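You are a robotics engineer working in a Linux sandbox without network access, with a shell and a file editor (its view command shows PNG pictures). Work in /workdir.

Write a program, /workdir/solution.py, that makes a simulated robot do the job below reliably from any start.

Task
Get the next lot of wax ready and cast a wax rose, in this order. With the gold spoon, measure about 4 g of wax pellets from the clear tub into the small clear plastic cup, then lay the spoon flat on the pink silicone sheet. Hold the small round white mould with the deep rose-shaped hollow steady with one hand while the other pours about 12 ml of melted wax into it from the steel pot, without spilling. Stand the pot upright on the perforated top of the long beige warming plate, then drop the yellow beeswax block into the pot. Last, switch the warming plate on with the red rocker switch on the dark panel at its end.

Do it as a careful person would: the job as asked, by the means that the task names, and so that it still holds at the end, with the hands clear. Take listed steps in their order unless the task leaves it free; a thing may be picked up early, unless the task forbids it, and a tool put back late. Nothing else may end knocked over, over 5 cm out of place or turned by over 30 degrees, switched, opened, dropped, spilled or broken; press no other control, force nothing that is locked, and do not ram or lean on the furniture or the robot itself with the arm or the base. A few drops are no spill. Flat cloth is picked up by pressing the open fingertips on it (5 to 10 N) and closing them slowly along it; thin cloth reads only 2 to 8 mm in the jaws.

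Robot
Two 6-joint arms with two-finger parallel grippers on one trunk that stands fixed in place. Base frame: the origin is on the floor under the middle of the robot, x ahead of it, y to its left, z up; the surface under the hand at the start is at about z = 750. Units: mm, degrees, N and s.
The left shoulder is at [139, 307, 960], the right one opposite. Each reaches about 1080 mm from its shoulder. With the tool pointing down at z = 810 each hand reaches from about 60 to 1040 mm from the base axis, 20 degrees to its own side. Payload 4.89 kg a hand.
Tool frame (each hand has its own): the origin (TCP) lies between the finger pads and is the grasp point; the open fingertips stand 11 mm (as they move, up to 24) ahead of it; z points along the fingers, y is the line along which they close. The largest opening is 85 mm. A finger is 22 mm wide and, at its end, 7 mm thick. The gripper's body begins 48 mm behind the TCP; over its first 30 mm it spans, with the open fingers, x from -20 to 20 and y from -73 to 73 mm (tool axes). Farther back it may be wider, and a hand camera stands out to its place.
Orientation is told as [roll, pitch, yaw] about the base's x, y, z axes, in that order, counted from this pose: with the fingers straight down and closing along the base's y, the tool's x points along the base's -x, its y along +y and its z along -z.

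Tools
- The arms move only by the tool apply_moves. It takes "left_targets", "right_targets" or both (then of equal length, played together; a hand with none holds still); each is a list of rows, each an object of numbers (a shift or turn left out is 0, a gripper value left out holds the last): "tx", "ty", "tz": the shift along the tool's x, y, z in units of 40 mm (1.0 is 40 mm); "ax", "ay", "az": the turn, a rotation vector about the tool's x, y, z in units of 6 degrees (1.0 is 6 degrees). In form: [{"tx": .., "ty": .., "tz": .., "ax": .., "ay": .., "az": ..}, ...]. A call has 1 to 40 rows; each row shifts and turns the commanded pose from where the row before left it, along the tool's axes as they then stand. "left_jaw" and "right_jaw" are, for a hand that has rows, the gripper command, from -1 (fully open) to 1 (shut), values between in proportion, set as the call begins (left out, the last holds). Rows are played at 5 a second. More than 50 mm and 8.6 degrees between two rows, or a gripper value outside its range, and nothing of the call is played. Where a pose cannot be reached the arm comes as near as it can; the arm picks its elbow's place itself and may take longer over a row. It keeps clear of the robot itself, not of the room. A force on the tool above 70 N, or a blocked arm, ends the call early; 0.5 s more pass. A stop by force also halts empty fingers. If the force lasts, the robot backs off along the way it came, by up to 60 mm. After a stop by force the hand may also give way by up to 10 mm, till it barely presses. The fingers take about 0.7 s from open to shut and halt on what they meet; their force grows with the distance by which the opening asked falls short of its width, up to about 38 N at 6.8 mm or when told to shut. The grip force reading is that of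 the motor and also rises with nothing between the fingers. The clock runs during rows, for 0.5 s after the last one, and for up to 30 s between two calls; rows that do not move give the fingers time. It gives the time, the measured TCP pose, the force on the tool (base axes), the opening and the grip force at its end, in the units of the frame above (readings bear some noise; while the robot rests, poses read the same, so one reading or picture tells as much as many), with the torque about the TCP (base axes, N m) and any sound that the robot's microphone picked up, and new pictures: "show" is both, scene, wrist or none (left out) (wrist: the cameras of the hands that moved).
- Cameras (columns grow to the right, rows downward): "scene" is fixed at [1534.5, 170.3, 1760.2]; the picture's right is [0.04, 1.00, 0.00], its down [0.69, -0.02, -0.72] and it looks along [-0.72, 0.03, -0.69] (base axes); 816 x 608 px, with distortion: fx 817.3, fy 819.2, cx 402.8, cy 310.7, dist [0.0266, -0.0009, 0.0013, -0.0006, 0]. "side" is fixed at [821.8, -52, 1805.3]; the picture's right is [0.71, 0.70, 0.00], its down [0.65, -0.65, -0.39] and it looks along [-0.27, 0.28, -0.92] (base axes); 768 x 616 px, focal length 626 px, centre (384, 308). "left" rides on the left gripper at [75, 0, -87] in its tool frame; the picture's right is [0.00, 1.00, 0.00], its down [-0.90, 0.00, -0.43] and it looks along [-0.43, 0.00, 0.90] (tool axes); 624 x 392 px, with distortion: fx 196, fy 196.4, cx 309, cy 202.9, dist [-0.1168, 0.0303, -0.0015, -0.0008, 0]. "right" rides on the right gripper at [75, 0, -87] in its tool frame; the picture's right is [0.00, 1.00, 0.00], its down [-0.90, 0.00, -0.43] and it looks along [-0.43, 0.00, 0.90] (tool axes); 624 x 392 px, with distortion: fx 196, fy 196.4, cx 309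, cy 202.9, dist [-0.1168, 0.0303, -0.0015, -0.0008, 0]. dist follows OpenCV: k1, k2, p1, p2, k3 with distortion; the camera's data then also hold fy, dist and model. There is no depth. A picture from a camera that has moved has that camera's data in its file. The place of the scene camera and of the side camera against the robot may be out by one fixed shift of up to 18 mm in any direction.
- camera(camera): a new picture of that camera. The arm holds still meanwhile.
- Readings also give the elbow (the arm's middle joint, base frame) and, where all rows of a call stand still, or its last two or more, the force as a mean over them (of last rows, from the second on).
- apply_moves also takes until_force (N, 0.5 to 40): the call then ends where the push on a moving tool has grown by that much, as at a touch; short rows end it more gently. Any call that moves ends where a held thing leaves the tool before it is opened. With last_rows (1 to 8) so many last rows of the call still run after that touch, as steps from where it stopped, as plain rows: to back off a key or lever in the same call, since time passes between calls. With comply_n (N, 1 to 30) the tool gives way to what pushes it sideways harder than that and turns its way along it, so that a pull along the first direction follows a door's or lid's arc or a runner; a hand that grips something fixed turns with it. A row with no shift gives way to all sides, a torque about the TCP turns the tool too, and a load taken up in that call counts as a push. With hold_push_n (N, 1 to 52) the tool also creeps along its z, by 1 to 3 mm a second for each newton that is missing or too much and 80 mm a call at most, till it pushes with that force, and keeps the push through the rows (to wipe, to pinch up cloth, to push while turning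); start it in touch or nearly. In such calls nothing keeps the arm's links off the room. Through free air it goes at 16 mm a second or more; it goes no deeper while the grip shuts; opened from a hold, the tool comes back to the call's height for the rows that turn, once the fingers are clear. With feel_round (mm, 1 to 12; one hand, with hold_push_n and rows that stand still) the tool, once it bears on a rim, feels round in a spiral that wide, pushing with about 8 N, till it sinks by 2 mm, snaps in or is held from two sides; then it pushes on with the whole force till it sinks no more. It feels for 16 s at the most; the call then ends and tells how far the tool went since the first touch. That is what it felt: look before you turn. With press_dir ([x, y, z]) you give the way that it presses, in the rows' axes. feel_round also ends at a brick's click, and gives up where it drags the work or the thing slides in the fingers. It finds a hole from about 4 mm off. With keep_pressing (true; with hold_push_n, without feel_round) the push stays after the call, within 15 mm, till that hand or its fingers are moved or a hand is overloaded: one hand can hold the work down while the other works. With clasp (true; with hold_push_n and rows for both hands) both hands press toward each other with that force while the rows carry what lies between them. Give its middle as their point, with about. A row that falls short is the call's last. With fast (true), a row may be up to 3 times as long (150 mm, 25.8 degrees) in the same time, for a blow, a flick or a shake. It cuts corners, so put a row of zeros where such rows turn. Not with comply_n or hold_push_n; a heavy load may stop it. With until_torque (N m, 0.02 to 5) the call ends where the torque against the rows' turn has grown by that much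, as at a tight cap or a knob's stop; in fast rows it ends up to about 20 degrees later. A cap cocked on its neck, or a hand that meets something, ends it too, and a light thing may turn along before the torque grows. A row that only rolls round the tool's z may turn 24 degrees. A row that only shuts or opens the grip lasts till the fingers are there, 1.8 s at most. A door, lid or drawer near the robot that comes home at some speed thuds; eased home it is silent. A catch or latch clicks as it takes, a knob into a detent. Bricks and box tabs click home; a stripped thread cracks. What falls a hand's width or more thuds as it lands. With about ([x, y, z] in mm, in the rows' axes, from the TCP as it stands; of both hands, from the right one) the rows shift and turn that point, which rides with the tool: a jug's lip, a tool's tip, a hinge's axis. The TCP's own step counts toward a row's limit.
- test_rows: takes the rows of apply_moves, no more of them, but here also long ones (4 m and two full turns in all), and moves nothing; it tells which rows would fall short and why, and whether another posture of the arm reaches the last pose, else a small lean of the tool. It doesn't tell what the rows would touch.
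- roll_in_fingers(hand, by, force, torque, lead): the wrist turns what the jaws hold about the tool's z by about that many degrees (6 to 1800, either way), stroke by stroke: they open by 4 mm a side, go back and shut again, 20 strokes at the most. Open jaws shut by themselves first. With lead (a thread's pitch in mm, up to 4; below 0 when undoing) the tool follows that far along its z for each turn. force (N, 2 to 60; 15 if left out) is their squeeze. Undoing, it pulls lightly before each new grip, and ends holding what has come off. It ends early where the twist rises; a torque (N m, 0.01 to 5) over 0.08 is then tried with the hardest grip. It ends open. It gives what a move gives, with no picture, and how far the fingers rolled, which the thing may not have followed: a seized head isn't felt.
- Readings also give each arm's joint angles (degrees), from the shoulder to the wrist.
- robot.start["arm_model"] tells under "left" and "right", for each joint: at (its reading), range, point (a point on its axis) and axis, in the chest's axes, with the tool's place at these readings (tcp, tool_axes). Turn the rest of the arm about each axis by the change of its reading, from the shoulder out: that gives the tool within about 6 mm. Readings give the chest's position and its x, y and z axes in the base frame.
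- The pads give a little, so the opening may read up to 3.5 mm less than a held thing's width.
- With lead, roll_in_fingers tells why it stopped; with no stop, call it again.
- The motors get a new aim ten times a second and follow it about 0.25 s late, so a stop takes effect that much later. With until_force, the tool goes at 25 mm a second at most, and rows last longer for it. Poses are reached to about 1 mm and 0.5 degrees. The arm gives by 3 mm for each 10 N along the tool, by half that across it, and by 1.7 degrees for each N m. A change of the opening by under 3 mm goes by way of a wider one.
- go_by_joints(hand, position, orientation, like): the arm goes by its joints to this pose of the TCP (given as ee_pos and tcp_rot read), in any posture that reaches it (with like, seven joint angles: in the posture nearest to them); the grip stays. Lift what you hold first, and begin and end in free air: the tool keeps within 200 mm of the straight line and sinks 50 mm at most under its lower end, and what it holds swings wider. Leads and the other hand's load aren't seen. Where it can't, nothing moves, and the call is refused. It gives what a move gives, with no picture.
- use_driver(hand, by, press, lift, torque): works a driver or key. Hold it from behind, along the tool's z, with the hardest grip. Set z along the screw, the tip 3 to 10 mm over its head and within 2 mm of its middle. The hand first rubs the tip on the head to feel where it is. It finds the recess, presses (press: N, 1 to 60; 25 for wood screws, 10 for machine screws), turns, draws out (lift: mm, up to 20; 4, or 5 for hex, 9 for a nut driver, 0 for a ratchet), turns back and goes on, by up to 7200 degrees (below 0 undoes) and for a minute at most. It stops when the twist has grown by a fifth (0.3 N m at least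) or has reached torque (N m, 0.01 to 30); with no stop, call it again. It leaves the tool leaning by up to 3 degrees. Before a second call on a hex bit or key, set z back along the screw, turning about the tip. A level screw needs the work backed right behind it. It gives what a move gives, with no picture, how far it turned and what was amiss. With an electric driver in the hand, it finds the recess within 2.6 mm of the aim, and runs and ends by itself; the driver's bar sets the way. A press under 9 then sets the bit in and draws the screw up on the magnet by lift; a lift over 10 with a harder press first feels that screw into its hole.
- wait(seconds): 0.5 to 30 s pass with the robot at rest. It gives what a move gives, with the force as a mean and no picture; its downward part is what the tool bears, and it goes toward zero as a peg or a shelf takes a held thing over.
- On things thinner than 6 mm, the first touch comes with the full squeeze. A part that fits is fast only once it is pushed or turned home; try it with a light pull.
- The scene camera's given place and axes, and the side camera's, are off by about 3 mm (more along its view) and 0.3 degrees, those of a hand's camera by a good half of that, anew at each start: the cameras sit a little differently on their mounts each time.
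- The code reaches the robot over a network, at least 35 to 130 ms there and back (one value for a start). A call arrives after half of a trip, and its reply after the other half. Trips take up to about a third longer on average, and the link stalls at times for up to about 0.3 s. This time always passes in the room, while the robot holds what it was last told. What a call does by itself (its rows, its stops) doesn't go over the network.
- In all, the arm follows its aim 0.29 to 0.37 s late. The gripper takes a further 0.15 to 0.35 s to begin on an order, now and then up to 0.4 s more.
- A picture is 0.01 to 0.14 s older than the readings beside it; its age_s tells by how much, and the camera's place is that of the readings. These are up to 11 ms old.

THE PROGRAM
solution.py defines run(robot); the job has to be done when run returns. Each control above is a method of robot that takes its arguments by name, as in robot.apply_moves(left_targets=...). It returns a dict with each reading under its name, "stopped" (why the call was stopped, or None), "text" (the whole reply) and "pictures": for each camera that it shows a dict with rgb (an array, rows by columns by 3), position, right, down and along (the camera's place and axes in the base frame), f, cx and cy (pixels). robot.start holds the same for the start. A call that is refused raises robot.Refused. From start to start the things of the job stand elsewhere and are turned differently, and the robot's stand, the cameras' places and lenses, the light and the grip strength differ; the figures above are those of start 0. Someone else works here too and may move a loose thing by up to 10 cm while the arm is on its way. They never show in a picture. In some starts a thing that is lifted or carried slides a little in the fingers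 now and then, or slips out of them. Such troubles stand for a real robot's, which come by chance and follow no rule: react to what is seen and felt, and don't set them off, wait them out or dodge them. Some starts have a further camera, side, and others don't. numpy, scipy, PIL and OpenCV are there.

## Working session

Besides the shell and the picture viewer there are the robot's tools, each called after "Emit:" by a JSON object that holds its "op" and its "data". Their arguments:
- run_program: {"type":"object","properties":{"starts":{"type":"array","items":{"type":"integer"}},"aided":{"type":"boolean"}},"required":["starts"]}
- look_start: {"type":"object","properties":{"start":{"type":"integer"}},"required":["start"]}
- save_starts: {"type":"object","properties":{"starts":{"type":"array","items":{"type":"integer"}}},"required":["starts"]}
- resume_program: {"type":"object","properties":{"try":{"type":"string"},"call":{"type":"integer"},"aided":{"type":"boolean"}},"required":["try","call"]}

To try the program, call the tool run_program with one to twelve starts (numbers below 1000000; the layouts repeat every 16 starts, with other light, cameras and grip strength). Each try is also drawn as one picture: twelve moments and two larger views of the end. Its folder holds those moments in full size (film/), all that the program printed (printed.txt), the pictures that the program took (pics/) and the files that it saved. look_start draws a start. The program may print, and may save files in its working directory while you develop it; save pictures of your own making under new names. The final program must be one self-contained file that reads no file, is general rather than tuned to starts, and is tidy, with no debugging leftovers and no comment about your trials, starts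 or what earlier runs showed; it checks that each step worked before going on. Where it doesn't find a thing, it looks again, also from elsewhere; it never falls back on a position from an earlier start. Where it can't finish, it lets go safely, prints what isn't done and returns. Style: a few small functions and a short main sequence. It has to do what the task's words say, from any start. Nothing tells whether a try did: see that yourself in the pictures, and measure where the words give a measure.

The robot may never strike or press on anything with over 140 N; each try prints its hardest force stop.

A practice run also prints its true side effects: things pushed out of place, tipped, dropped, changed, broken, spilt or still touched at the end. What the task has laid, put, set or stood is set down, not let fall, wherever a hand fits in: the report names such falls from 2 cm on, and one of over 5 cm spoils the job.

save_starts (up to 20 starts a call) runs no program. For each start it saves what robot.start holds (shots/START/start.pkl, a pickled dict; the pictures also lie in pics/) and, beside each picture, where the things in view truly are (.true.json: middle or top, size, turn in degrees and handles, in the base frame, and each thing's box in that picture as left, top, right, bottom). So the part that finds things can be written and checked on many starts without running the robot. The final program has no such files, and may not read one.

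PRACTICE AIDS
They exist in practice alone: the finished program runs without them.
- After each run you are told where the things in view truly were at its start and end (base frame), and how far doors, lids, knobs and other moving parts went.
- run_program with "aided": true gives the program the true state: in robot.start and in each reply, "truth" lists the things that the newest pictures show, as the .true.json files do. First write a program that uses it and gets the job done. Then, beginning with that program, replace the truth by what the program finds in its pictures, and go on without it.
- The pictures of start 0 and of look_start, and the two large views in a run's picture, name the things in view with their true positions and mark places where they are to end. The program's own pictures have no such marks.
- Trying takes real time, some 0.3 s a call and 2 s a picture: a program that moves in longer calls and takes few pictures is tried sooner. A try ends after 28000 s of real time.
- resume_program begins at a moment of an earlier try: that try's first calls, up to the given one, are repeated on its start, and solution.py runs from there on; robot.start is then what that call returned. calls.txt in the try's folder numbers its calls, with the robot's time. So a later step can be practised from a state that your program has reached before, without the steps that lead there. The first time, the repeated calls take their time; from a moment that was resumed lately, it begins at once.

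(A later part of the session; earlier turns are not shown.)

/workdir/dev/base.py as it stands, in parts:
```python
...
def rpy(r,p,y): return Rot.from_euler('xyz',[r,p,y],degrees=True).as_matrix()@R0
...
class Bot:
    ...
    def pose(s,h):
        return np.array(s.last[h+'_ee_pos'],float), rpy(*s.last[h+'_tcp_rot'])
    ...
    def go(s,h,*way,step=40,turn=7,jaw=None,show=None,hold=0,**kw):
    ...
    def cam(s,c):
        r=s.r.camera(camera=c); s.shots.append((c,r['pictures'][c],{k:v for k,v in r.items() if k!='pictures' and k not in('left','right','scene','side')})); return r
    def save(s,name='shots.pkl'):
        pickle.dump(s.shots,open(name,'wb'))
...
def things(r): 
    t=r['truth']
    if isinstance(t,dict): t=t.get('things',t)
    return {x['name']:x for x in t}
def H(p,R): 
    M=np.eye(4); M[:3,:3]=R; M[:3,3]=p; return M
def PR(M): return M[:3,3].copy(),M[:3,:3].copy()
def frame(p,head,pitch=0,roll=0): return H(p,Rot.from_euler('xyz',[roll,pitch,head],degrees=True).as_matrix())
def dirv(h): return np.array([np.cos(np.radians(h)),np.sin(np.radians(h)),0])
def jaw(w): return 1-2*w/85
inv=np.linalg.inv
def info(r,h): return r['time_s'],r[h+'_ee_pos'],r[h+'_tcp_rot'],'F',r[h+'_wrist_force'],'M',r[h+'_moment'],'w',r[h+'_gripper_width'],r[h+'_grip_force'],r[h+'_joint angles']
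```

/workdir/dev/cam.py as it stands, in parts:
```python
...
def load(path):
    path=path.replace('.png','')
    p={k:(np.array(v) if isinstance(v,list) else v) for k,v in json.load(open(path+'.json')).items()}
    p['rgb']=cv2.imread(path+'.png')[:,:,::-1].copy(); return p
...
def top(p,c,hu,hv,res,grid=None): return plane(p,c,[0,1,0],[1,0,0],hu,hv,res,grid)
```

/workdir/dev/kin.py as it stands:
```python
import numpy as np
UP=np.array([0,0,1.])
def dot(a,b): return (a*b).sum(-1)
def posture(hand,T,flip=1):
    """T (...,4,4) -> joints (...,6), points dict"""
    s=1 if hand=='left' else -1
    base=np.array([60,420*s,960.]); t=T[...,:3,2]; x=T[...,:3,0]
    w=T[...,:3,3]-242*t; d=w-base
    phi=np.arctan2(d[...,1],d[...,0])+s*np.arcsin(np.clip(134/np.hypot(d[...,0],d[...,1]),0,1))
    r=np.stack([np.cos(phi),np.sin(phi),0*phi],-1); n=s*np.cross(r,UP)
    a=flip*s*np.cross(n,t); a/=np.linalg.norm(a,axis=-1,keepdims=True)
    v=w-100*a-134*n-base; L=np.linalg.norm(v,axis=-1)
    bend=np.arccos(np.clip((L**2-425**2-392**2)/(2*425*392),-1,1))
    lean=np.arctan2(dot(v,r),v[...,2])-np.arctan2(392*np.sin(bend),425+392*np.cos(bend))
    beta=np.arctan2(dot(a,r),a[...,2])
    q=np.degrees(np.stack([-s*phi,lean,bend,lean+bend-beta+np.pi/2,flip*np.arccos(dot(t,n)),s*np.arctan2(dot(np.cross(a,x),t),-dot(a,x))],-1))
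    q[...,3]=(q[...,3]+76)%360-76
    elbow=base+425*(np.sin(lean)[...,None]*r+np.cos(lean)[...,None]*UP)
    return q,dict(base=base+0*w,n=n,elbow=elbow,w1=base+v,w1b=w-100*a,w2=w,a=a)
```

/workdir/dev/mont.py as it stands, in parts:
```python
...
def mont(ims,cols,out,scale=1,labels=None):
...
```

```bash
cd /workdir; cat > /tmp/e3.py <<'EOF'
def run(robot):
    t0=time.time()
    b=Bot(robot); T=things(robot.start); h='right'; g='left'
    s=T['steel melting pot']; yaw=s['yaw']
    up=lambda M,z: H([0,0,z],np.eye(3))@M
    def potframe(s):
        c=np.array(s['centre'])-38*dirv(s['yaw']); c[2]=750; return frame(c,s['yaw'])
    P=potframe(s)
    R=rpy(0,30,0); G=H(np.array([94,0,63])-4*R[:,2],R)
    r=b.go(h,PR(up(P@G,80)),jaw=jaw(55),show='wrist'); print(info(r,h)); T.update(things(r)); P=potframe(T['steel melting pot'])
    r=b.go(h,PR(up(P@G,80)),PR(P@G),step=20,hold=1); print(info(r,h))
    for i in range(3): r=robot.wait(seconds=4); print(r[h+'_wrist_force'],r[h+'_moment'],r[g+'_wrist_force'],r[g+'_moment'])
    r=b.go(h,hold=7,jaw=1,show='wrist'); print(info(r,h),things(r).get('steel melting pot'))
    G=inv(P)@H(*b.pose(h)); print(G)
    r=b.go(h,PR(up(P@G,70)),step=10,show='wrist'); print(info(r,h),things(r).get('steel melting pot'),time.time()-t0)
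    for i in range(3): r=robot.wait(seconds=4); print(r[h+'_wrist_force'],r[h+'_moment'],r[g+'_wrist_force'],r[g+'_moment'])
    print(time.time()-t0)
    m=np.array(T['white rose mould']['centre'],float)
    r=b.go(h,PR(H([-60,-60,70],np.eye(3))@P@G),step=15)
    R=rpy(0,65,20); 
    r=b.go(g,(m+[60,40,230],R),(m+[0,0,50]-70*R[:,2],R),show='wrist'); print(info(r,g)); T.update(things(r)); m=np.array(T['white rose mould']['centre'],float)
    r=b.go(g,(m+[0,0,6]-60*R[:,2],R),(m+[0,0,3]-5*R[:,2],R),step=15); print(info(r,g))
    r=b.go(g,hold=7,jaw=jaw(60),show='wrist'); print(info(r,g),things(r).get('white rose mould'))
    def W(th,back=0,dz=0):
        t=np.radians(th); z=799+.6*max(0,61*np.cos(t)-25*np.sin(t))+dz
        return PR(frame([m[0]-6-back,m[1],z],yaw,0,-th)@H([0,-72,-61],np.eye(3))@G)
    r=b.go(h,W(0,70,40),W(30,40,20),W(45,0,0),step=12,turn=3,show='both'); print(info(r,h),things(r).get('steel melting pot'))
    for th in [50,54,57,60,62,64,66,68]:
        r=b.go(h,W(th),turn=1,hold=5,show='wrist'); b.cam(g); print(th,info(r,h),things(r).get('steel melting pot'),r['text'].split('\n')[-1][:100])
        if r['stopped']: break
    r=b.go(h,W(50),W(30,40,20),step=12,turn=3,show='both'); b.cam(g)
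    r=b.go(h,W(0,90,40),step=12,turn=3,show='wrist'); b.cam(g)
    for i in range(3): r=robot.wait(seconds=4); print(r[h+'_wrist_force'],r[h+'_moment'],r[g+'_wrist_force'],r[g+'_moment'])
    print(r['truth'],time.time()-t0)
    b.save()
EOF
cat dev/base.py /tmp/e3.py > solution.py; cat > /tmp/m.py <<'EOF'
import sys; sys.path.insert(0,'/workdir/dev')
from base import *; from kin import *
R=rpy(0,65,20); m=np.array([623,-62,768.])
for p in [m,m+[0,0,50]-70*R[:,2],m+[60,40,230]]:
    q,P=posture('left',H(p,R)); print(q.round(),P['w1'].round(),P['w2'].round())
R=rpy(0,30,0); G=H(np.array([94,0,63])-4*R[:,2],R)
for th in [0,30,50,70]:
    q,P=posture('right',frame([617,-62,800],-90,0,-th)@H([0,-72,-61],np.eye(3))@G); print(q.round(),P['w1'].round(),P['w2'].round())
EOF
python3 /tmp/m.py
```

```text
[19. 82. 17. 40. 55. 19.] [824. 156. 956.] [829.  13. 870.]
[17. 85.  0. 25. 57. 17.] [ 879.  177. 1036.] [889.  35. 950.]
[15. 75.  0. 15. 58. 17.] [ 877.  195. 1187.] [ 889.   53. 1100.]
[  1.  25. 123. 148.  60.  91.] [ 447. -414. 1014.] [ 545. -279. 1015.]
[  1.  31.  99. 101.  60.  91.] [ 577. -414. 1072.] [ 662. -279. 1022.]
[ 1. 41. 81. 72. 60. 90.] [ 672. -414. 1070.] [ 735. -279.  993.]
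[ 1. 55. 61. 46. 59. 90.] [ 761. -413. 1035.] [ 794. -279.  941.]
```

```bash
cd /workdir; cat > /tmp/m.py <<'EOF'
import sys; sys.path.insert(0,'/workdir/dev')
from cam import *; from mont import mont
ims=[]
for i,off in [(5,(0,0)),(14,(50,0))]:
    s=pickle.load(open(f'shots/{i}/start.pkl','rb')); p=s['pictures']['side']
    ims.append(top(p,[777+off[0],247+off[1],750],1050,620,1.4,100)); print(p['position'])
mont(ims,1,'/tmp/b.png')
EOF
python3 /tmp/m.py
```

```text
[ 595.9  300.1 1991.6]
[ 629.2  187.7 1910.2]
```

View /tmp/b.png

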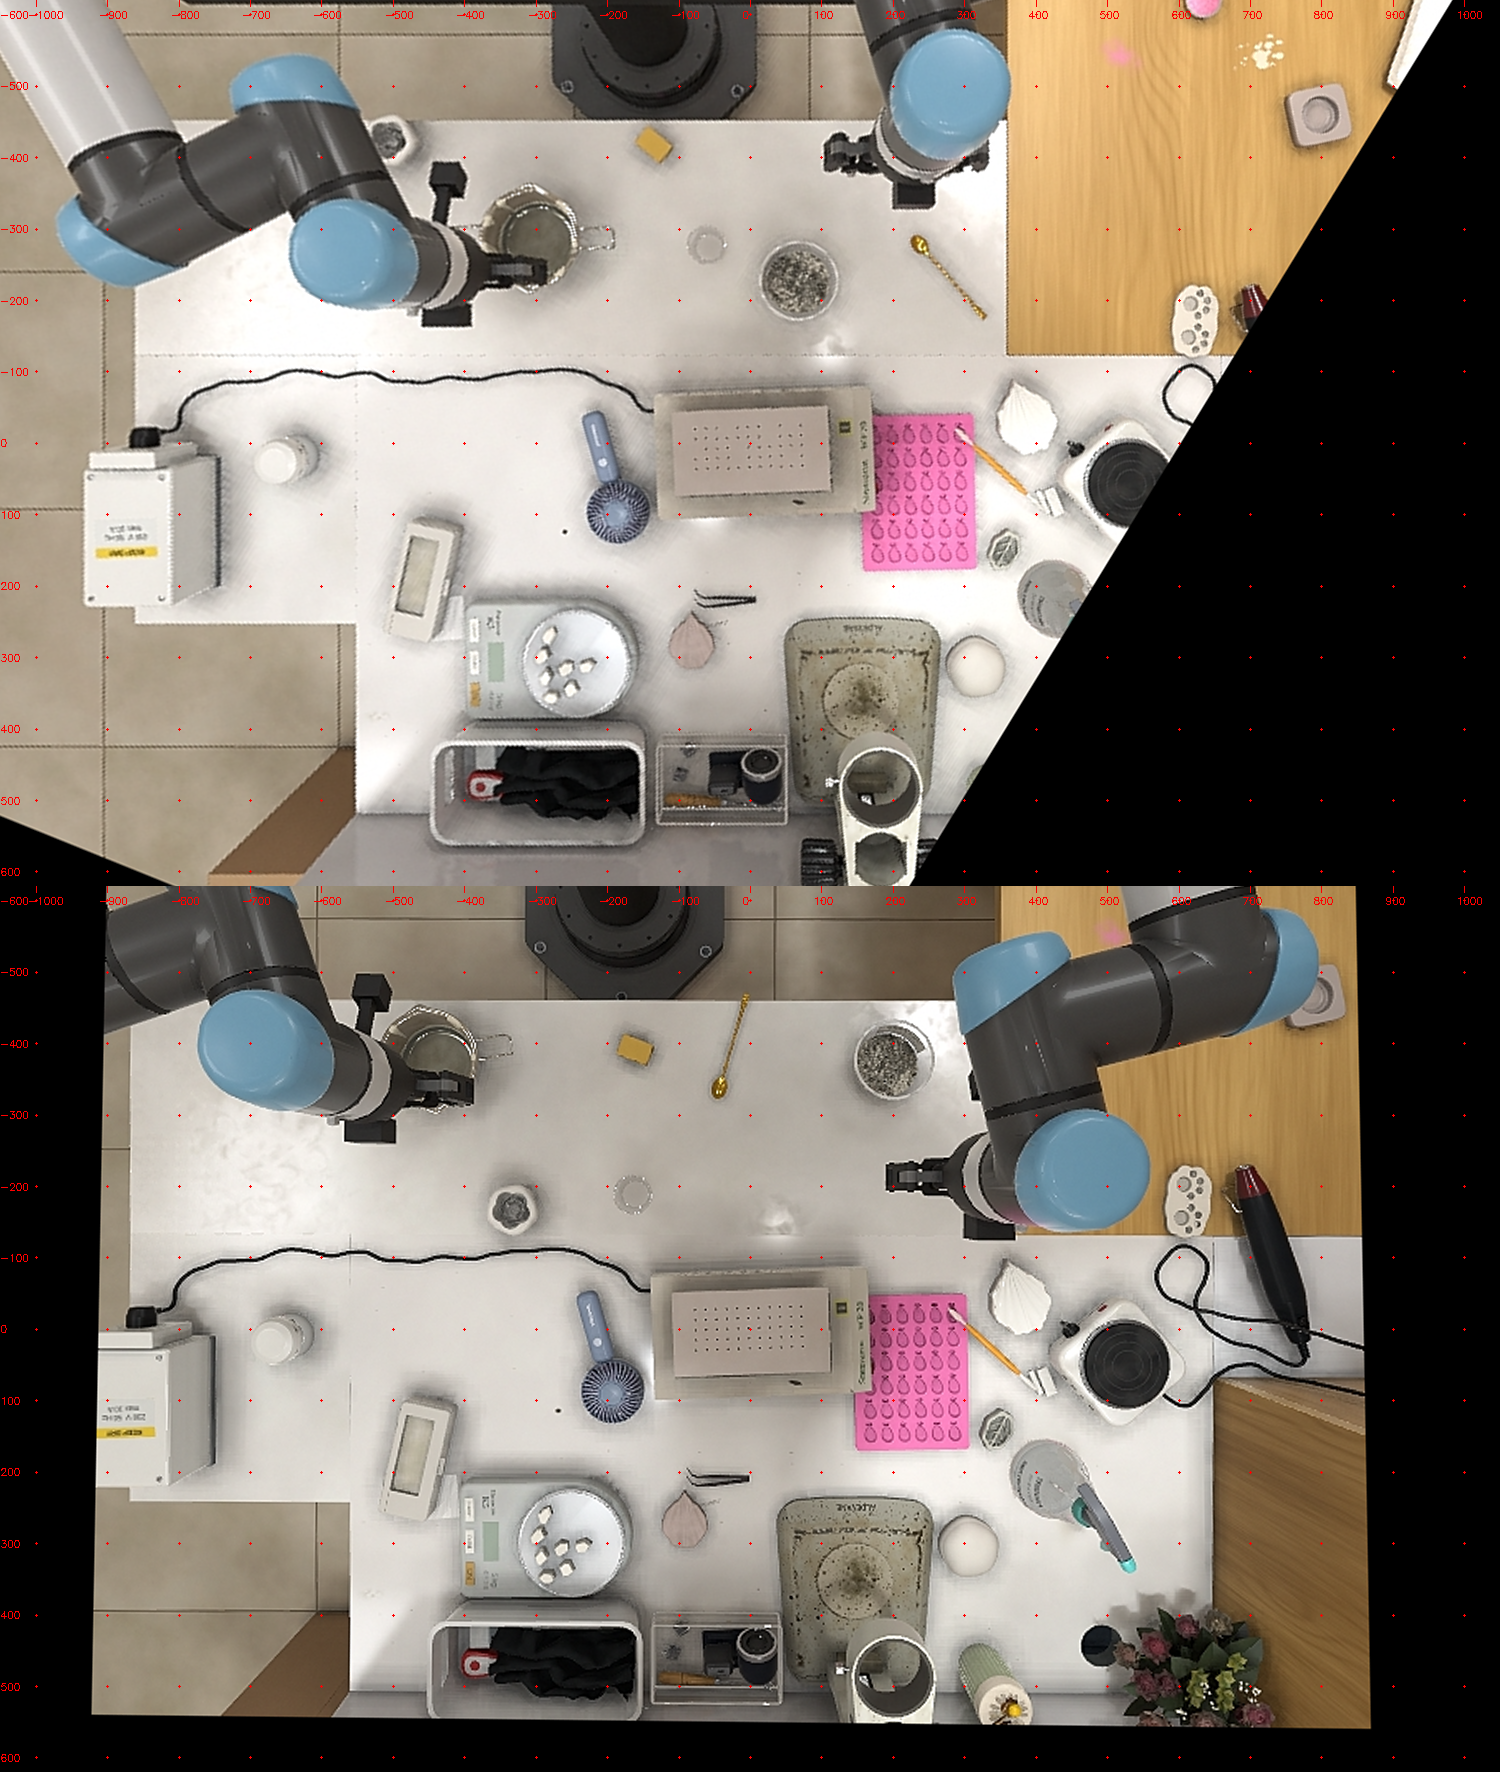

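```bash
cd /workdir; cat >> dev/kin.py <<'EOF'
LO=np.array([-170,-95,2,-66,-170,-175.]); HI=np.array([170,112,164,273,170,175.])
def hand_balls(w):
    B=[(0,0,-75,34),(0,0,-105,39),(0,0,-140,39),(0,0,-175,41),(0,0,-210,42),(0,0,-255,43),(-42,0,-100,24),(80,0,-98,21),(52,0,-112,10)]
    for s in(-1,1): B+=[(0,s*(w/2+4),4,11),(0,s*(w/2+10),-18,15),(0,s*(w/2+14),-40,19),(0,s*42,-66,23)]
    return np.array(B,float)
def carry(T,B):
    c=np.einsum('...ij,nj->...ni',T[...,:3,:3],B[:,:3])+T[...,None,:3,3]
    return np.concatenate([c,np.broadcast_to(B[:,3:],c.shape[:-1]+(1,))],-1)
def arm_balls(P):
    def rod(a,b,r,n):
        c=a[...,None,:]+np.linspace(0,1,n)[:,None]*(b-a)[...,None,:]
        return np.concatenate([c,np.full(c.shape[:-1]+(1,),r)],-1)
    n=P['n']
    return np.concatenate([rod(P['w2'],P['w1b']-15*P['a'],43,4),rod(P['w1b'],P['w1']-10*n,43,4),rod(P['w1'],P['elbow'],46,8),rod(P['elbow'],P['elbow']+150*n,62,3),rod(P['elbow']+138*n,P['base']+138*n,58,7)],-2)
def room_gap(B,obs):
    d=np.maximum(np.abs(B[...,None,:2]-obs[:,:2])-obs[:,2:4],0)
    h=np.maximum(np.linalg.norm(d,axis=-1)-obs[:,4],0)
    return (np.hypot(h,np.maximum(B[...,None,2]-obs[:,5],0))-B[...,None,3])
def ball_gap(A,B):
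    return (np.linalg.norm(A[...,:,None,:3]-B[...,None,:,:3],axis=-1)-A[...,:,None,3]-B[...,None,:,3]).min((-1,-2))
def room(plate):
    x,y=plate[:2]
    R=[(11,16,82,146,0,815),(0,0,55,100,0,860),(200,-400,310,280,0,800),(100,-850,120,100,0,880),(400,200,130,150,0,1050),(215,420,0,0,65,960),(40,520,0,0,90,830),(-36,374,0,0,55,775),(450,-200,60,250,0,900)]
    return np.array([(x+a,y+b,*c) for a,b,*c in R]+[(800,0,540,1500,0,750),(50,0,125,545,0,800),(-20,0,0,0,30,2000)],float)
def joint_slack(q):
    s=np.minimum(q-LO,HI-q); s[...,2]=np.minimum(q[...,2]-20,HI[2]-q[...,2]); s[...,4]=np.minimum(abs(q[...,4])-15,165-abs(q[...,4]))
    return s.min(-1)
a=np.radians(np.arange(0,360,15))
POT=np.array([(r*np.cos(t),r*np.sin(t),z,s) for r,z,s in[(61,57,7),(49,32,9),(41,10,10)] for t in a]+[(-x,0,z,14) for x,z in[(80,60),(102,60),(102,42)]]+[(x,0,57+x*.085,14) for x in(130,155,178)],float)
EOF
cat > dev/truth.py <<'EOF'
import json,glob,numpy as np
def truth(i):
    T={}
    for f in glob.glob(f'/workdir/shots/{i}/pics/*.true.json'):
        for t in json.load(open(f))['things']: T[t['name']]=t
    return T
EOF
cat > /tmp/m.py <<'EOF'
import sys; sys.path.insert(0,'/workdir/dev')
from base import *; from kin import *; from truth import truth
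import itertools
for i in range(16):
    T=truth(i); m=np.array(T['white rose mould']['centre']); pl=np.array(T['warming plate top']['top'])
    obs=np.vstack([room(pl)]+[[*T[n]['centre'][:2],0,0,r,z] for n,r,z in[('small weighing cup',27,795),('tub of wax pellets',52,820),('yellow beeswax block',27,766)]])
    s=T['steel melting pot']; c=np.array(s['centre'])-38*dirv(s['yaw']); c[2]=750; P0=frame(c,s['yaw'])
    res=[]
    for h,al in itertools.product(['left','right'],[30]):
        g='left' if h=='right' else 'right'
        R=rpy(0,al,0); G=H(np.array([94,0,63])-4*R[:,2],R)
        q0,_=posture(h,P0@G)
        for side,az in itertools.product([1,-1],range(0,360,15)):
            yaw=az-90*side
            Ps=np.array([frame([*(m[:2]-6*dirv(az)[:2]),z],yaw,0,-th*side)@H([0,-72*side,-61],np.eye(3)) for th,z in[(45,815),(58,805),(72,799)]])
            q,P=posture(h,Ps@G); js=joint_slack(q).min()
            if js<3: continue
            A=np.concatenate([carry(Ps@G,hand_balls(30)),arm_balls(P)],-2); Pb=carry(Ps,POT)
            g1=min(room_gap(A,obs).min(),room_gap(Pb,obs).min())
            for off,el,flip in itertools.product([0,15,30],[22,30],[1,-1]):
                R=rpy(0,90-el,az+side*off); M=H(m+[0,0,3]-5*R[:,2],R)
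                q2,P2=posture(g,M,flip); j2=joint_slack(q2)
                if j2<5: continue
                B=np.concatenate([carry(M,hand_balls(66)),arm_balls(P2)],-2)
                g2=room_gap(B[[0,1,2,3,4,5,6,7]+list(range(17,len(B)))],obs).min(); g3=ball_gap(A,B).min(); g4=ball_gap(Pb,B[:9]).min()
                res.append((round(min(g1,g2*1.5,g3,g4*1.5,js*2,j2*2)),h,round(joint_slack(q0)),side,az,off,el,flip,'|',*[round(x) for x in(g1,g2,g3,g4,js,j2)]))
    res.sort(reverse=True)
    print(i,m[:2],'pot',c[:2].round(),s['yaw'])
    for h in['left','right']:
        for flip in[1,-1]:
            r=[x for x in res if x[1]==h and x[7]==flip]
            print('   ',*(r[0] if r else ['-']),' ok az:',sorted({x[4]*x[3] for x in r if x[0]>=12}))
EOF
python3 /tmp/m.py
```

```text
0 [623. -62.] pot [500. -52.] -90.0
    8 left 36 1 270 0 30 1 | 8 11 29 42 11 15  ok az: []
    8 left 36 1 270 0 30 -1 | 8 11 29 42 11 15  ok az: []
    8 right 35 -1 270 30 30 1 | 8 13 70 35 17 19  ok az: []
    8 right 35 -1 90 0 30 -1 | 8 11 44 42 6 17  ok az: []
1 [ 627. -298.] pot [470. -45.] -90.0
    -8 left 42 -1 120 30 30 1 | -8 7 -4 35 32 20  ok az: []
    -5 left 42 -1 105 0 30 -1 | -5 13 7 42 46 7  ok az: []
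    4 right 31 1 90 30 30 1 | 4 4 70 35 8 6  ok az: []
    4 right 31 1 90 30 30 -1 | 4 13 70 35 8 29  ok az: []
2 [ 579. -167.] pot [ 384. -164.] 98.0
    3 left 36 1 270 0 30 1 | 3 6 18 42 16 17  ok az: []
    -5 left 36 1 255 15 30 -1 | -5 6 21 40 5 12  ok az: []
    3 right 51 -1 270 30 30 1 | 3 13 53 35 24 14  ok az: []
    -5 right 51 1 105 30 30 -1 | -5 13 67 35 11 64  ok az: []
3 [ 450. -280.] pot [557. -14.] -96.0
    20 left 40 -1 345 30 30 1 | 41 13 70 35 19 50  ok az: [-345, -75, -60, -45, 0, 135]
    20 left 40 1 180 30 30 -1 | 27 13 70 35 40 17  ok az: [135, 150, 165, 180]
    20 right 42 1 120 30 30 1 | 41 13 70 35 17 10  ok az: [-255, -240, -225, -75, -60, -45, 0, 15, 30, 45, 60, 75, 90, 120, 135]
    20 right 42 1 120 30 30 -1 | 41 13 24 35 17 50  ok az: [-75, 45, 60, 75, 90, 105, 120]
4 [ 429. -312.] pot [566.  -6.] -97.0
    20 left 42 1 120 0 30 1 | 39 13 44 42 20 15  ok az: [-345, -75, -60, -45, 0, 105, 120]
    20 left 42 1 180 30 30 -1 | 20 13 70 35 43 15  ok az: [120, 135, 150, 165, 180]
    20 right 43 1 90 0 30 1 | 41 13 44 42 32 24  ok az: [-75, -60, -45, 0, 15, 30, 45, 60, 75, 90]
    20 right 43 1 105 30 30 -1 | 41 13 49 35 24 53  ok az: [-75, 45, 60, 75, 90, 105, 120]
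5 [ 364. -251.] pot [500. -52.] -90.0
    20 left 36 -1 345 30 30 1 | 41 13 70 35 28 39  ok az: [-345, -330, -60, -45, 0, 60, 105, 135]
    21 left 36 1 150 30 30 -1 | 28 14 70 35 33 10  ok az: [135, 150, 165]
    20 right 35 1 345 30 30 1 | 41 13 70 35 25 29  ok az: [-90, -75, -60, -45, 0, 15, 30, 45, 60, 75, 90, 330, 345]
    20 right 35 1 105 30 30 -1 | 41 13 46 35 31 63  ok az: [-90, -75, -60, 30, 45, 60, 75, 90, 105, 120]
6 [ 614. -264.] pot [543. -38.] -180.0
    1 left 36 1 255 15 30 1 | 1 13 39 40 6 20  ok az: []
    -5 left 36 1 120 30 30 -1 | -5 13 70 35 11 35  ok az: []
    6 right 29 1 90 30 30 1 | 13 4 70 35 7 7  ok az: []
    13 right 29 1 90 30 30 -1 | 13 13 70 35 7 39  ok az: [90]
7 [ 418. -266.] pot [497.  40.] 178.0
    20 left 30 1 135 0 30 1 | 34 13 44 42 33 17  ok az: [-345, -75, -60, -45, 0, 105, 120, 135]
    20 left 30 1 165 15 30 -1 | 30 13 58 40 35 14  ok az: [120, 135, 150, 165]
    20 right 43 1 345 30 30 1 | 41 13 70 35 33 21  ok az: [-75, -60, -45, 0, 15, 30, 45, 60, 75, 90, 345]
    20 right 43 1 120 30 30 -1 | 41 13 21 35 19 49  ok az: [-75, 30, 45, 60, 75, 90, 105, 120]
8 [ 582. -318.] pot [550. -52.] -90.0
    20 left 27 1 210 30 30 1 | 35 13 70 35 23 15  ok az: [-105, -90, -75, -60, -45, 135, 150, 180, 195, 210, 225]
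    20 left 27 1 210 30 30 -1 | 35 13 70 35 23 15  ok az: [-135, -120, 135, 150, 165, 180, 195, 210, 225]
    20 right 42 1 90 0 30 1 | 24 13 44 42 29 30  ok az: [-225, -180, -165, -105, -60, -45, 15, 30, 45, 60, 75, 90, 105]
    20 right 42 1 105 30 30 -1 | 29 13 50 35 20 33  ok az: [-180, -165, -105, 75, 90, 105, 120]
9 [ 407. -284.] pot [ 615. -271.] 111.0
    20 left 26 1 120 0 30 1 | 40 13 44 42 19 15  ok az: [-345, -60, -45, 0, 105, 120, 135]
    20 left 26 1 165 15 30 -1 | 30 13 58 40 36 10  ok az: [120, 135, 150, 165]
    20 right 45 1 345 30 30 1 | 41 13 70 35 32 19  ok az: [-75, -60, -45, 0, 15, 30, 45, 60, 75, 90, 345]
    20 right 45 1 105 30 30 -1 | 41 13 49 35 27 61  ok az: [-75, 30, 45, 60, 75, 90, 105, 120]
10 [ 434. -336.] pot [522. -13.] 94.0
    20 left 40 -1 75 30 30 1 | 31 13 49 35 45 46  ok az: [-345, -75, -60, -45, 0, 105, 120]
    20 left 40 1 180 30 30 -1 | 25 13 70 35 46 16  ok az: [105, 120, 135, 150, 165, 180]
    20 right 50 1 75 0 30 1 | 41 13 44 42 39 24  ok az: [-75, -60, -45, 0, 15, 30, 45, 60, 75, 90]
    20 right 50 1 105 30 30 -1 | 41 13 44 35 22 47  ok az: [-75, 45, 60, 75, 90, 105, 120]
11 [ 458. -205.] pot [485. -20.] 163.0
    20 left 17 1 135 0 30 1 | 31 13 44 42 26 16  ok az: [-345, -75, -60, -45, -15, 0, 75, 120, 135]
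    20 left 17 1 180 30 30 -1 | 30 13 70 35 31 20  ok az: [120, 135, 150, 165, 180]
    20 right 42 1 345 30 30 1 | 41 13 70 35 38 25  ok az: [-270, -255, -240, -90, -75, -60, -45, 0, 15, 30, 45, 60, 75, 90, 105, 120, 135, 345]
    20 right 42 1 120 30 30 -1 | 41 13 30 35 22 55  ok az: [-90, -75, 45, 60, 75, 90, 105, 120]
12 [ 474. -329.] pot [460. -33.] -21.0
    20 left 38 1 135 0 30 1 | 33 13 44 42 35 23  ok az: [-90, -75, -60, -45, 0, 105, 120, 135]
    20 left 38 1 180 30 30 -1 | 31 13 70 35 47 21  ok az: [105, 120, 135, 150, 165, 180, 195]
    20 right 58 1 90 0 30 1 | 41 13 44 42 30 25  ok az: [-240, -225, -210, -75, -60, -45, 0, 15, 30, 45, 60, 75, 90]
    20 right 58 1 120 30 30 -1 | 41 13 23 35 13 35  ok az: [-75, 45, 60, 75, 90, 105, 120]
13 [ 514. -343.] pot [469. -67.] -19.0
    20 left 30 1 195 30 30 1 | 33 13 70 35 36 12  ok az: [-105, -90, -75, -60, -45, 0, 105, 135, 150, 195, 210]
    20 left 30 1 195 30 30 -1 | 33 13 70 35 36 15  ok az: [105, 135, 150, 165, 180, 195, 210]
    20 right 60 1 90 0 30 1 | 29 13 44 42 29 26  ok az: [-225, -210, -60, -45, 15, 30, 45, 60, 75, 90]
    20 right 60 1 120 30 30 -1 | 41 13 20 35 11 27  ok az: [60, 75, 90, 105, 120]
14 [673. -76.] pot [ 472. -184.] -80.0
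    8 left -20 1 270 0 30 1 | 8 11 26 42 9 15  ok az: []
    8 left -20 1 270 0 30 -1 | 8 11 17 42 9 11  ok az: []
    8 right 34 -1 270 30 30 1 | 8 13 70 35 10 18  ok az: []
    6 right 34 -1 90 0 30 -1 | 8 7 44 42 3 18  ok az: []
15 [ 521. -325.] pot [419. -57.] -36.0
    20 left 37 1 210 30 30 1 | 24 13 36 35 18 16  ok az: [-105, -90, -75, -60, -45, 0, 195, 210]
    20 left 37 1 210 30 30 -1 | 24 13 36 35 18 16  ok az: [-135, -120, 165, 180, 195, 210]
    20 right 54 1 90 0 30 1 | 27 13 44 42 30 28  ok az: [-240, -225, -60, -45, 15, 30, 45, 60, 75, 90]
    20 right 54 1 120 30 30 -1 | 41 13 24 35 12 31  ok az: [60, 75, 90, 105, 120]
```

```bash
cd /workdir; python3 - <<'EOF'
s=open('/tmp/e3.py').read()
s=s.replace("""    r=b.go(h,PR(H([-60,-60,70],np.eye(3))@P@G),step=15)
    R=rpy(0,65,20); 
    r=b.go(g,(m+[60,40,230],R)""","""    az=45; yaw=az-90
    R=rpy(0,62,az+30); 
    r=b.go(h,PR(frame([m[0]-110,m[1]-110,860],yaw)@G),step=15,turn=3)
    r=b.go(g,(m+[20,100,200],R)""")
s=s.replace("frame([m[0]-6-back,m[1],z],yaw,0,-th)","frame([*(m-(6+back)*dirv(az))[:2],z],yaw,0,-th)")
s=s.replace("m[0]-110,m[1]-110,860],yaw)","m[0]+40,m[1]-130,860],yaw)")
s=s.replace("W(0,70,40),W(30,40,20)","W(0,60,50),W(30,40,20)").replace("W(0,90,40)","W(0,60,50)")
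open('/tmp/e3.py','w').write(s)
EOF
cat dev/base.py /tmp/e3.py > solution.py; cat > /tmp/m.py <<'EOF'
import sys; sys.path.insert(0,'/workdir/dev')
from base import *; from kin import *
R=rpy(0,62,75); m=np.array([429,-312,768.])
for p in [m,m+[0,0,50]-70*R[:,2],m+[20,100,200]]:
    q,P=posture('left',H(p,R)); print(q.round(),P['w1'].round(),P['w2'].round())
R=rpy(0,30,0); G=H(np.array([94,0,63])-4*R[:,2],R)
q,P=posture('right',frame([m[0]+40,m[1]-130,860],-45)@G); print(q.round(),P['w1'].round(),P['w2'].round())
for th,back,z in [(0,60,885),(30,40,843),(50,0,810),(70,0,800)]:
    q,P=posture('right',frame([*(m-(6+back)*dirv(45))[:2],z],-45,0,-th)@H([0,-72,-61],np.eye(3))@G); print(q.round(),P['w1'].round(),P['w2'].round())
EOF
python3 /tmp/m.py
```

```text
[ 40.  63.  86. 187.  37. 134.] [509.  48. 820.] [ 484. -106.  882.]
[ 35.  49.  97. 178.  34. 127.] [507. 112. 911.] [500. -46. 964.]
[ 31.  34. 102. 163.  32. 122.] [ 498.  155. 1035.] [ 504.   -6. 1082.]
[-30.  19.  98.  88.  83.  13.] [ 479. -667. 1185.] [ 622. -595. 1136.]
[-36.   4. 123.  97.  86.   8.] [ 336. -620. 1150.] [ 485. -563. 1100.]
[-20.  16. 111.  87. 100.  37.] [ 465. -566. 1130.] [ 582. -466. 1065.]
[-10.  31.  96.  73. 105.  57.] [ 583. -508. 1085.] [ 662. -386. 1003.]
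[ -5.  43.  84.  55. 108.  74.] [ 661. -475. 1036.] [ 704. -344.  941.]
```

Emit:
{"op": "run_program", "data": {"starts": [4], "aided": true}}

```text
start 4: the program ran to its end; ended at 102 s after 39 calls; force stops 2, the hardest at 76 N; side effects: none; picture: runs/005_start4/film.png
truly, at the start (base frame, mm): gold wax spoon middle [386.0, 240.0, 752.0], turned -160.0 degrees; tub of wax pellets middle [502.0, 519.0, 785.0], turned -132.0 degrees; small weighing cup middle [633.0, 211.0, 773.0], turned 123.0 degrees; pink silicone mould sheet middle [849.0, 475.0, 754.0], turned -89.0 degrees; steel melting pot middle [561.0, -44.0, 788.0], turned -97.0 degrees; white rose mould middle [429.0, -312.0, 768.0], turned -104.0 degrees; warming plate top top [776.0, 248.0, 859.0], turned -90.0 degrees; yellow beeswax block middle [363.0, 147.0, 758.0], turned 56.0 degrees; red warming plate switch middle [837.0, 412.0, 781.0], turned to -10.0 degrees (shut -10.0, open 10.0); warming plate cord middle [699.0, -240.0, 757.0]; warming plate middle [788.0, 263.0, 804.0], turned -88.0 degrees; fan button middle [804.0, 41.0, 779.0], slid to -0.0 (shut 0.0, open 2.0); white wax petal middle [741.0, 621.0, 771.0], turned -73.0 degrees
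truly, at the end (base frame, mm): gold wax spoon middle [386.0, 240.0, 752.0], turned -160.0 degrees; tub of wax pellets middle [502.0, 519.0, 785.0], turned -132.0 degrees; small weighing cup middle [633.0, 211.0, 773.0], turned 123.0 degrees; pink silicone mould sheet middle [849.0, 475.0, 754.0], turned -89.0 degrees; steel melting pot middle [526.0, -302.0, 788.0], turned -121.0 degrees; white rose mould middle [424.0, -325.0, 768.0], turned -120.0 degrees; warming plate top top [776.0, 248.0, 859.0], turned -90.0 degrees; yellow beeswax block middle [363.0, 147.0, 758.0], turned 56.0 degrees; red warming plate switch middle [837.0, 412.0, 781.0], turned to -10.0 degrees (shut -10.0, open 10.0); warming plate cord middle [699.0, -240.0, 757.0]; warming plate plug middle [774.0, -558.0, 807.0], turned -90.0 degrees; top drawer unit drawer middle [608.0, -380.0, 554.0], slid to 0.0 (shut 0.0, open 535.0); dial middle [800.0, -390.0, 798.0], turned to 0.0 degrees (shut 0.0, open 355.0); kitchen timer middle [800.0, -390.0, 767.0], turned -90.0 degrees; fan button middle [804.0, 41.0, 779.0], slid to -0.0 (shut 0.0, open 2.0)
truly, parts that move: red warming plate switch turns from -10 (shut) to 10 (open) degrees: -10 at the start, -10 to -10 on the way, -10 at the end; fan button slides from 0 (shut) to 2 (open) mm: -0 at the start, -0 to -0 on the way, -0 at the end; fan rotor turns from 0 (shut) to 360 (open) degrees: 0 at the start, 0 to 0 on the way, 0 at the end; dial turns from 0 (shut) to 355 (open) degrees: 0 at the start, 0 to 0 on the way, 0 at the end; top drawer unit drawer slides from 0 (shut) to 535 (open) mm: 0 at the start, 0 to 0 on the way, 0 at the end; middle drawer unit drawer slides from 0 (shut) to 535 (open) mm: 0 at the start, 0 to 0 on the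 way, 0 at the end
.03, -0.01, -0.04] [-0.9, -0.2, 0.9] [-0.01, 0.02, 0.03]
[{'name': 'gold wax spoon', 'centre': [386.0, 240.0, 752.0], 'size': [150.0, 21.0, 10.0], 'yaw': -160.0, 'tilt': 3, 'foot_top_z': [744.0, 761.0]}, {'name': 'tub of wax pellets', 'centre': [502.0, 519.0, 785.0], 'size': [100.0, 98.0, 70.0], 'yaw': -132.0, 'tilt': 0, 'foot_top_z': [750.0, 820.0]}, {'name': 'small weighing cup', 'centre': [633.0, 211.0, 773.0], 'size': [52.0, 52.0, 45.0], 'yaw': 123.0, 'tilt': 0, 'foot_top_z': [750.0, 795.0]}, {'name': 'pink silicone mould sheet', 'centre': [849.0, 475.0, 754.0], 'size': [158.0, 216.0, 8.0], 'yaw': -89.0, 'tilt': 0, 'foot_top_z': [750.0, 758.0]}, {'name': 'steel melting pot', 'centre': [526.0, -302.0, 788.0], 'size': [307.0, 148.0, 76.0], 'yaw': -121.0, 'tilt': 0, 'foot_top_z': [750.0, 826.0], 'handles': [[474.0, -387.0, 819.0]]}, {'name': 'white rose mould', 'centre': [424.0, -325.0, 768.0], 'size': [66.0, 66.0, 36.0], 'yaw': -120.0, 'tilt': 0, 'foot_top_z': [750.0, 786.0]}, {'name': 'warming plate top', 'top': [776.0, 248.0, 859.0], 'size': [180.0, 96.0], 'yaw': -90.0}, {'name': 'yellow beeswax block', 'centre': [363.0, 147.0, 758.0], 'size': [45.0, 30.0, 16.0], 'yaw': 56.0, 'tilt': 0, 'foot_top_z': [750.0, 766.0]}, {'name': 'red warming plate switch', 'centre': [837.0, 412.0, 781.0], 'handles': [[837.0, 416.0, 786.0]], 'moves': 'turns', 'axis': [1.0, 0.04, 0.0], 'pivot': [837.0, 411.0, 781.0], 'now': -10.0, 'shut_open': [-10.0, 10.0]}, {'name': 'warming plate cord', 'centre': [699.0, -240.0, 757.0], 'corners': [[763.0, -558.0, 761.0], [734.0, 115.0, 780.0], [734.0, 115.0, 780.0], [724.0, -541.0, 763.0]], 'top_z': 782.0}, {'name': 'warming plate plug', 'centre': [774.0, -558.0, 807.0], 'size': [35.0, 54.0, 45.0], 'yaw': -90.0, 'tilt': 90, 'foot_top_z':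 [780.0, 834.0]}, {'name': 'top drawer unit drawer', 'centre': [608.0, -380.0, 554.0], 'handles': [[332.0, -380.0, 570.0]], 'moves': 'slides', 'axis': [-1.0, 0.0, 0.0], 'now': 0.0, 'shut_open': [0.0, 535.0]}, {'name': 'dial', 'centre': [800.0, -390.0, 798.0], 'moves': 'turns', 'axis': [0.0, 0.0, -1.0], 'pivot': [800.0, -390.0, 789.0], 'now': 0.0, 'shut_open': [0.0, 355.0]}, {'name': 'kitchen timer', 'centre': [800.0, -390.0, 767.0], 'size': [62.0, 62.0, 34.0], 'yaw': -90.0, 'tilt': 0, 'foot_top_z': [750.0, 784.0]}, {'name': 'fan button', 'centre': [804.0, 41.0, 779.0], 'handles': [[804.0, 41.0, 780.0]], 'moves': 'slides', 'axis': [0.0, 0.0, -1.0], 'now': -0.0, 'shut_open': [0.0, 2.0]}] 227.3903512954712
```

```bash
cd /workdir/runs/005_start4; cat printed.txt | cut -c1-400; ls pics/*.png | xargs -n1 basename | tr '\n' ' '
```

```text
(3.8, [553.4, -102.6, 896.4], [0.0, 30.0, -96.9], 'F', [0.1, -0.7, -0.1], 'M', [0.02, 0.0, 0.0], 'w', 55.0, 0.0, [7.4, 16.7, 0.0, 117.9, 142.6, 61.0, 106.3])
(5.7, [554.5, -101.0, 817.7], [0.0, 30.0, -96.8], 'F', [0.3, -0.3, -0.1], 'M', [-0.03, -0.03, -0.02], 'w', 55.0, 0.1, [7.6, 26.3, 0.0, 120.5, 154.9, 61.0, 106.4])
[-0.7, -0.6, 0.0] [-0.01, 0.04, -0.02] [0.4, -1.4, 0.1] [-0.01, -0.01, -0.01]
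[0.7, -0.8, 0.1] [-0.02, -0.01, 0.0] [0.4, 0.1, -1.0] [0.0, -0.02, -0.02]
[0.1, -0.6, 0.1] [-0.03, 0.01, 0.0] [-0.8, -0.1, -0.2] [0.02, 0.02, -0.06]
(22.0, [554.4, -101.1, 817.8], [0.0, 30.0, -96.8], 'F', [-0.6, -0.7, 0.5], 'M', [-0.01, 0.04, -0.03], 'w', 33.7, 35.9, [7.6, 26.3, 0.0, 120.5, 154.9, 61.0, 106.4]) {'name': 'steel melting pot', 'centre': [561.0, -44.0, 788.0], 'size': [307.0, 148.0, 76.0], 'yaw': -97.0, 'tilt': 0, 'foot_top_z': [750.0, 826.0], 'handles': [[549.0, -143.0, 819.0]]}
[[-8.66020128e-01 -3.49065142e-03 -4.99996954e-01  9.54787229e+01]
 [-3.02299280e-03  9.99993908e-01 -1.74532571e-03  4.07934908e-01]
 [ 5.00000000e-01  0.00000000e+00 -8.66025404e-01  6.78000000e+01]
 [ 0.00000000e+00  0.00000000e+00  0.00000000e+00  1.00000000e+00]]
(24.4, [553.6, -100.7, 887.2], [0.0, 30.0, -96.8], 'F', [0.5, 0.9, 0.0], 'M', [-0.01, 0.01, -0.01], 'w', 4.5, 1.9, [7.6, 17.8, 0.0, 118.2, 144.2, 61.0, 106.5]) {'name': 'steel melting pot', 'centre': [545.0, -84.0, 788.0], 'size': [307.0, 148.0, 76.0], 'yaw': -104.0, 'tilt': 0, 'foot_top_z': [750.0, 826.0], 'handles': [[521.0, -181.0, 819.0]]} 51.08270239830017
[-0.2, 0.5, -0.9] [-0.01, 0.01, 0.0] [-0.2, 0.9, -0.1] [0.0, 0.03, 0.0]
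[0.6, 0.3, 0.3] [-0.01, -0.01, -0.02] [-0.3, -0.2, 0.2] [-0.01, 0.01, -0.02]
[-0.3, 0.2, -0.5] [-0.02, -0.02, 0.03] [0.1, -0.1, 0.2] [0.0, -0.03, 0.0]
82.5421986579895
STOP stopped in row 1 (right hand): the held thing left the tool; the commanded pose is now the measured one
off right [ 16.8 408.4 -40.6] 52.0
STOP stopped in row 19 (right hand): the force on the tool passed its limit at 76 N (the readings are from after the stop) (hand on the other arm); the commanded pose is now the measured one
off left [ 14.7  85.8 136.2] 5.2
(43.0, [459.7, -166.5, 987.1], [-7.4, 58.3, 68.2], 'F', [-0.8, 0.8, -0.6], 'M', [-0.04, -0.01, 0.02], 'w', 85.2, 0.0, [27.7, 26.9, 0.0, 105.4, 154.6, 34.3, 111.9])
STOP stopped in row 8 (left hand): the force on the tool passed its limit at 74 N (the readings are from after the stop) (hand on the other arm); the commanded pose is now the measured one
off left [ 26.9 112.9 169.6] 14.6
(45.1, [457.0, -194.8, 942.9], [-23.9, 55.7, 59.4], 'F', [-0.3, -1.5, -0.1], 'M', [0.11, -0.02, 0.06], 'w', 85.2, 0.1, [31.6, 34.2, 0.0, 107.5, 180.8, 41.6, 122.0])
(47.8, [458.9, -195.8, 943.0], [-20.6, 57.0, 60.8], 'F', [-0.5, -0.3, -1.4], 'M', [0.0, -0.02, 0.0], 'w', 60.3, 0.0, [31.1, 34.4, 0.0, 106.4, 177.4, 39.4, 121.0]) {'name': 'white rose mould', 'centre': [429.0, -312.0, 768.0], 'size': [66.0, 66.0, 36.0], 'yaw': -104.0, 'tilt': 0, 'foot_top_z': [750.0, 786.0]}
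off right [ 15.8 -13.6 -88.4] 13.4
(59.2, [475.7, -429.8, 781.3], [-43.0, 32.9, -62.0], 'F', [-4.8, -6.5, 25.6], 'M', [0.07, 0.05, 0.03], 'w', 0.0, 0.0, [-14.4, 38.2, 0.0, 98.8, 85.4, 99.6, 38.9]) {'name': 'steel melting pot', 'centre': [521.0, -321.0, 786.0], 'size': [307.0, 148.0, 76.0], 'yaw': -118.0, 'tilt': 26, 'foot_top_z': [679.0, 894.0], 'handles': [[474.0, -413.0, 771.0]]}
off right [ 0.2  2.2 -6.9] 0.2
50 (64.6, [463.6, -410.4, 863.3], [-53.9, 18.8, -68.7], 'F', [0.2, 0.3, -0.3], 'M', [-0.02, 0.0, 0.01], 'w', 0.0, 0.0, [-9.3, 31.6, 0.0, 96.6, 73.3, 104.3, 57.3]) {'name': 'steel melting pot', 'centre': [526.0, -302.0, 788.0], 'size': [307.0, 148.0, 76.0], 'yaw': -121.0, 'tilt': 0, 'foot_top_z': [750.0, 826.0], 'handles': [[474.0, -387.0, 819.0]]} stops so far: 2, the hardest at 76 N
off right [-0.   0.3 -4.4] 0.2
54 (67.4, [466.4, -409.3, 865.9], [-57.7, 17.4, -69.9], 'F', [-0.1, -0.5, 0.5], 'M', [0.01, 0.0, 0.0], 'w', 0.0, 0.0, [-8.5, 33.6, 0.0, 94.0, 69.6, 105.3, 60.3]) {'name': 'steel melting pot', 'centre': [526.0, -302.0, 788.0], 'size': [307.0, 148.0, 76.0], 'yaw': -121.0, 'tilt': 0, 'foot_top_z': [750.0, 826.0], 'handles': [[474.0, -387.0, 819.0]]} stops so far: 2, the hardest at 76 N
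off right [-0.3  0.9 -3.2] 0.2
57 (70.0, [468.4, -406.4, 866.9], [-60.6, 16.0, -70.8], 'F', [0.1, 1.1, 0.7], 'M', [0.03, 0.0, 0.0], 'w', 0.0, 0.1, [-7.7, 35.4, 0.0, 92.1, 66.8, 105.9, 63.1]) {'name': 'steel melting pot', 'centre': [526.0, -302.0, 788.0], 'size': [307.0, 148.0, 76.0], 'yaw': -121.0, 'tilt': 0, 'foot_top_z': [750.0, 826.0], 'handles': [[474.0, -387.0, 819.0]]} stops so far: 2, the hardest at 76 N
off right [ 0.3  0.7 -2.5] 0.0
60 (72.6, [471.4, -404.2, 867.2], [-63.5, 14.6, -71.5], 'F', [-0.5, -0.4, 0.3], 'M', [-0.01, 0.01, -0.01], 'w', 0.0, 0.1, [-7.0, 37.1, 0.0, 90.2, 64.1, 106.4, 65.7]) {'name': 'steel melting pot', 'centre': [526.0, -302.0, 788.0], 'size': [307.0, 148.0, 76.0], 'yaw': -121.0, 'tilt': 0, 'foot_top_z': [750.0, 826.0], 'handles': [[474.0, -387.0, 819.0]]} stops so far: 2, the hardest at 76 N
62 (74.8, [472.8, -402.5, 867.9], [-65.4, 13.8, -72.0], 'F', [-0.9, 0.3, 0.1], 'M', [0.0, 0.0, -0.03], 'w', 0.0, 0.1, [-6.5, 38.3, 0.0, 88.8, 62.2, 106.7, 67.3]) {'name': 'steel melting pot', 'centre': [526.0, -302.0, 788.0], 'size': [307.0, 148.0, 76.0], 'yaw': -121.0, 'tilt': 0, 'foot_top_z': [750.0, 826.0], 'handles': [[474.0, -387.0, 819.0]]} stops so far: 2, the hardest at 76 N
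64 (76.9, [474.4, -401.1, 867.7], [-67.2, 12.8, -72.4], 'F', [0.0, 0.5, 0.7], 'M', [0.0, 0.03, -0.01], 'w', 0.0, 0.1, [-6.1, 39.5, 0.0, 87.6, 60.4, 107.0, 69.0]) {'name': 'steel melting pot', 'centre': [526.0, -302.0, 788.0], 'size': [307.0, 148.0, 76.0], 'yaw': -121.0, 'tilt': 0, 'foot_top_z': [750.0, 826.0], 'handles': [[474.0, -387.0, 819.0]]} stops so far: 2, the hardest at 76 N
66 (79.1, [476.1, -399.3, 867.7], [-69.1, 11.9, -72.8], 'F', [-0.4, -0.5, -0.3], 'M', [0.03, 0.03, -0.03], 'w', 0.0, 0.1, [-5.7, 40.8, 0.0, 86.2, 58.5, 107.2, 70.7]) {'name': 'steel melting pot', 'centre': [526.0, -302.0, 788.0], 'size': [307.0, 148.0, 76.0], 'yaw': -121.0, 'tilt': 0, 'foot_top_z': [750.0, 826.0], 'handles': [[474.0, -387.0, 819.0]]} stops so far: 2, the hardest at 76 N
68 (81.3, [478.6, -398.5, 867.7], [-70.5, 11.0, -73.1], 'F', [-0.5, -0.8, -0.7], 'M', [-0.01, -0.01, -0.01], 'w', 0.0, 0.1, [-5.5, 41.9, 0.0, 85.0, 57.0, 107.4, 72.1]) {'name': 'steel melting pot', 'centre': [526.0, -302.0, 788.0], 'size': [307.0, 148.0, 76.0], 'yaw': -121.0, 'tilt': 0, 'foot_top_z': [750.0, 826.0], 'handles': [[474.0, -387.0, 819.0]]} stops so far: 2, the hardest at 76 N
[0.4, 0.0, -0.4] [0.02, -0.01, 0.0] [0.3, -0.7, 0.7] [-0.01, -0.03, -0.01]
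[0.6, 0.2, 0.1] [0.0, -0.02, -0.01] [-0.1, 0.3, 0.6] [0.0, -0.03, -0.02]
[-0.1, 0.9, -0.4] [-0.03, -0.01, -0.04] [-0.9, -0.2, 0.9] [-0.01, 0.02, 0.03]
[{'name': 'gold wax spoon', 'centre': [386.0, 240.0, 752.0], 'size': [150.0, 21.0, 10.0], 'yaw': -160.0, 'tilt': 3, 'foot_top_z': [744.0, 761.0]}, {'name': 'tub of wax pellets', 'centre': [502.0, 519.0, 785.0], 'size': [100.0, 98.0, 70.0], 'yaw': -132.0, 'tilt': 0, 'foot_top_z': [750.0, 820.0]}, {'name': 'small weighing cup', 'centre': [633.0, 211.0, 773.0], 'size': [52.0, 52.0, 45.0], 'yaw': 123.
000_left.png 000_right.png 000_scene.png 000_side.png 001_right.png 008_right.png 010_right.png 017_left.png 020_left.png 023_right.png 023_scene.png 024_right.png 026_left.png 027_right.png 028_left.png 029_right.png 031_left.png 032_right.png 033_left.png 034_right.png 035_left.png 036_right.png 038_left.png 039_right.png 040_left.png 041_right.png 042_left.png 043_right.png 043_scene.png 044_left.png 045_right.png 046_left.png 
```

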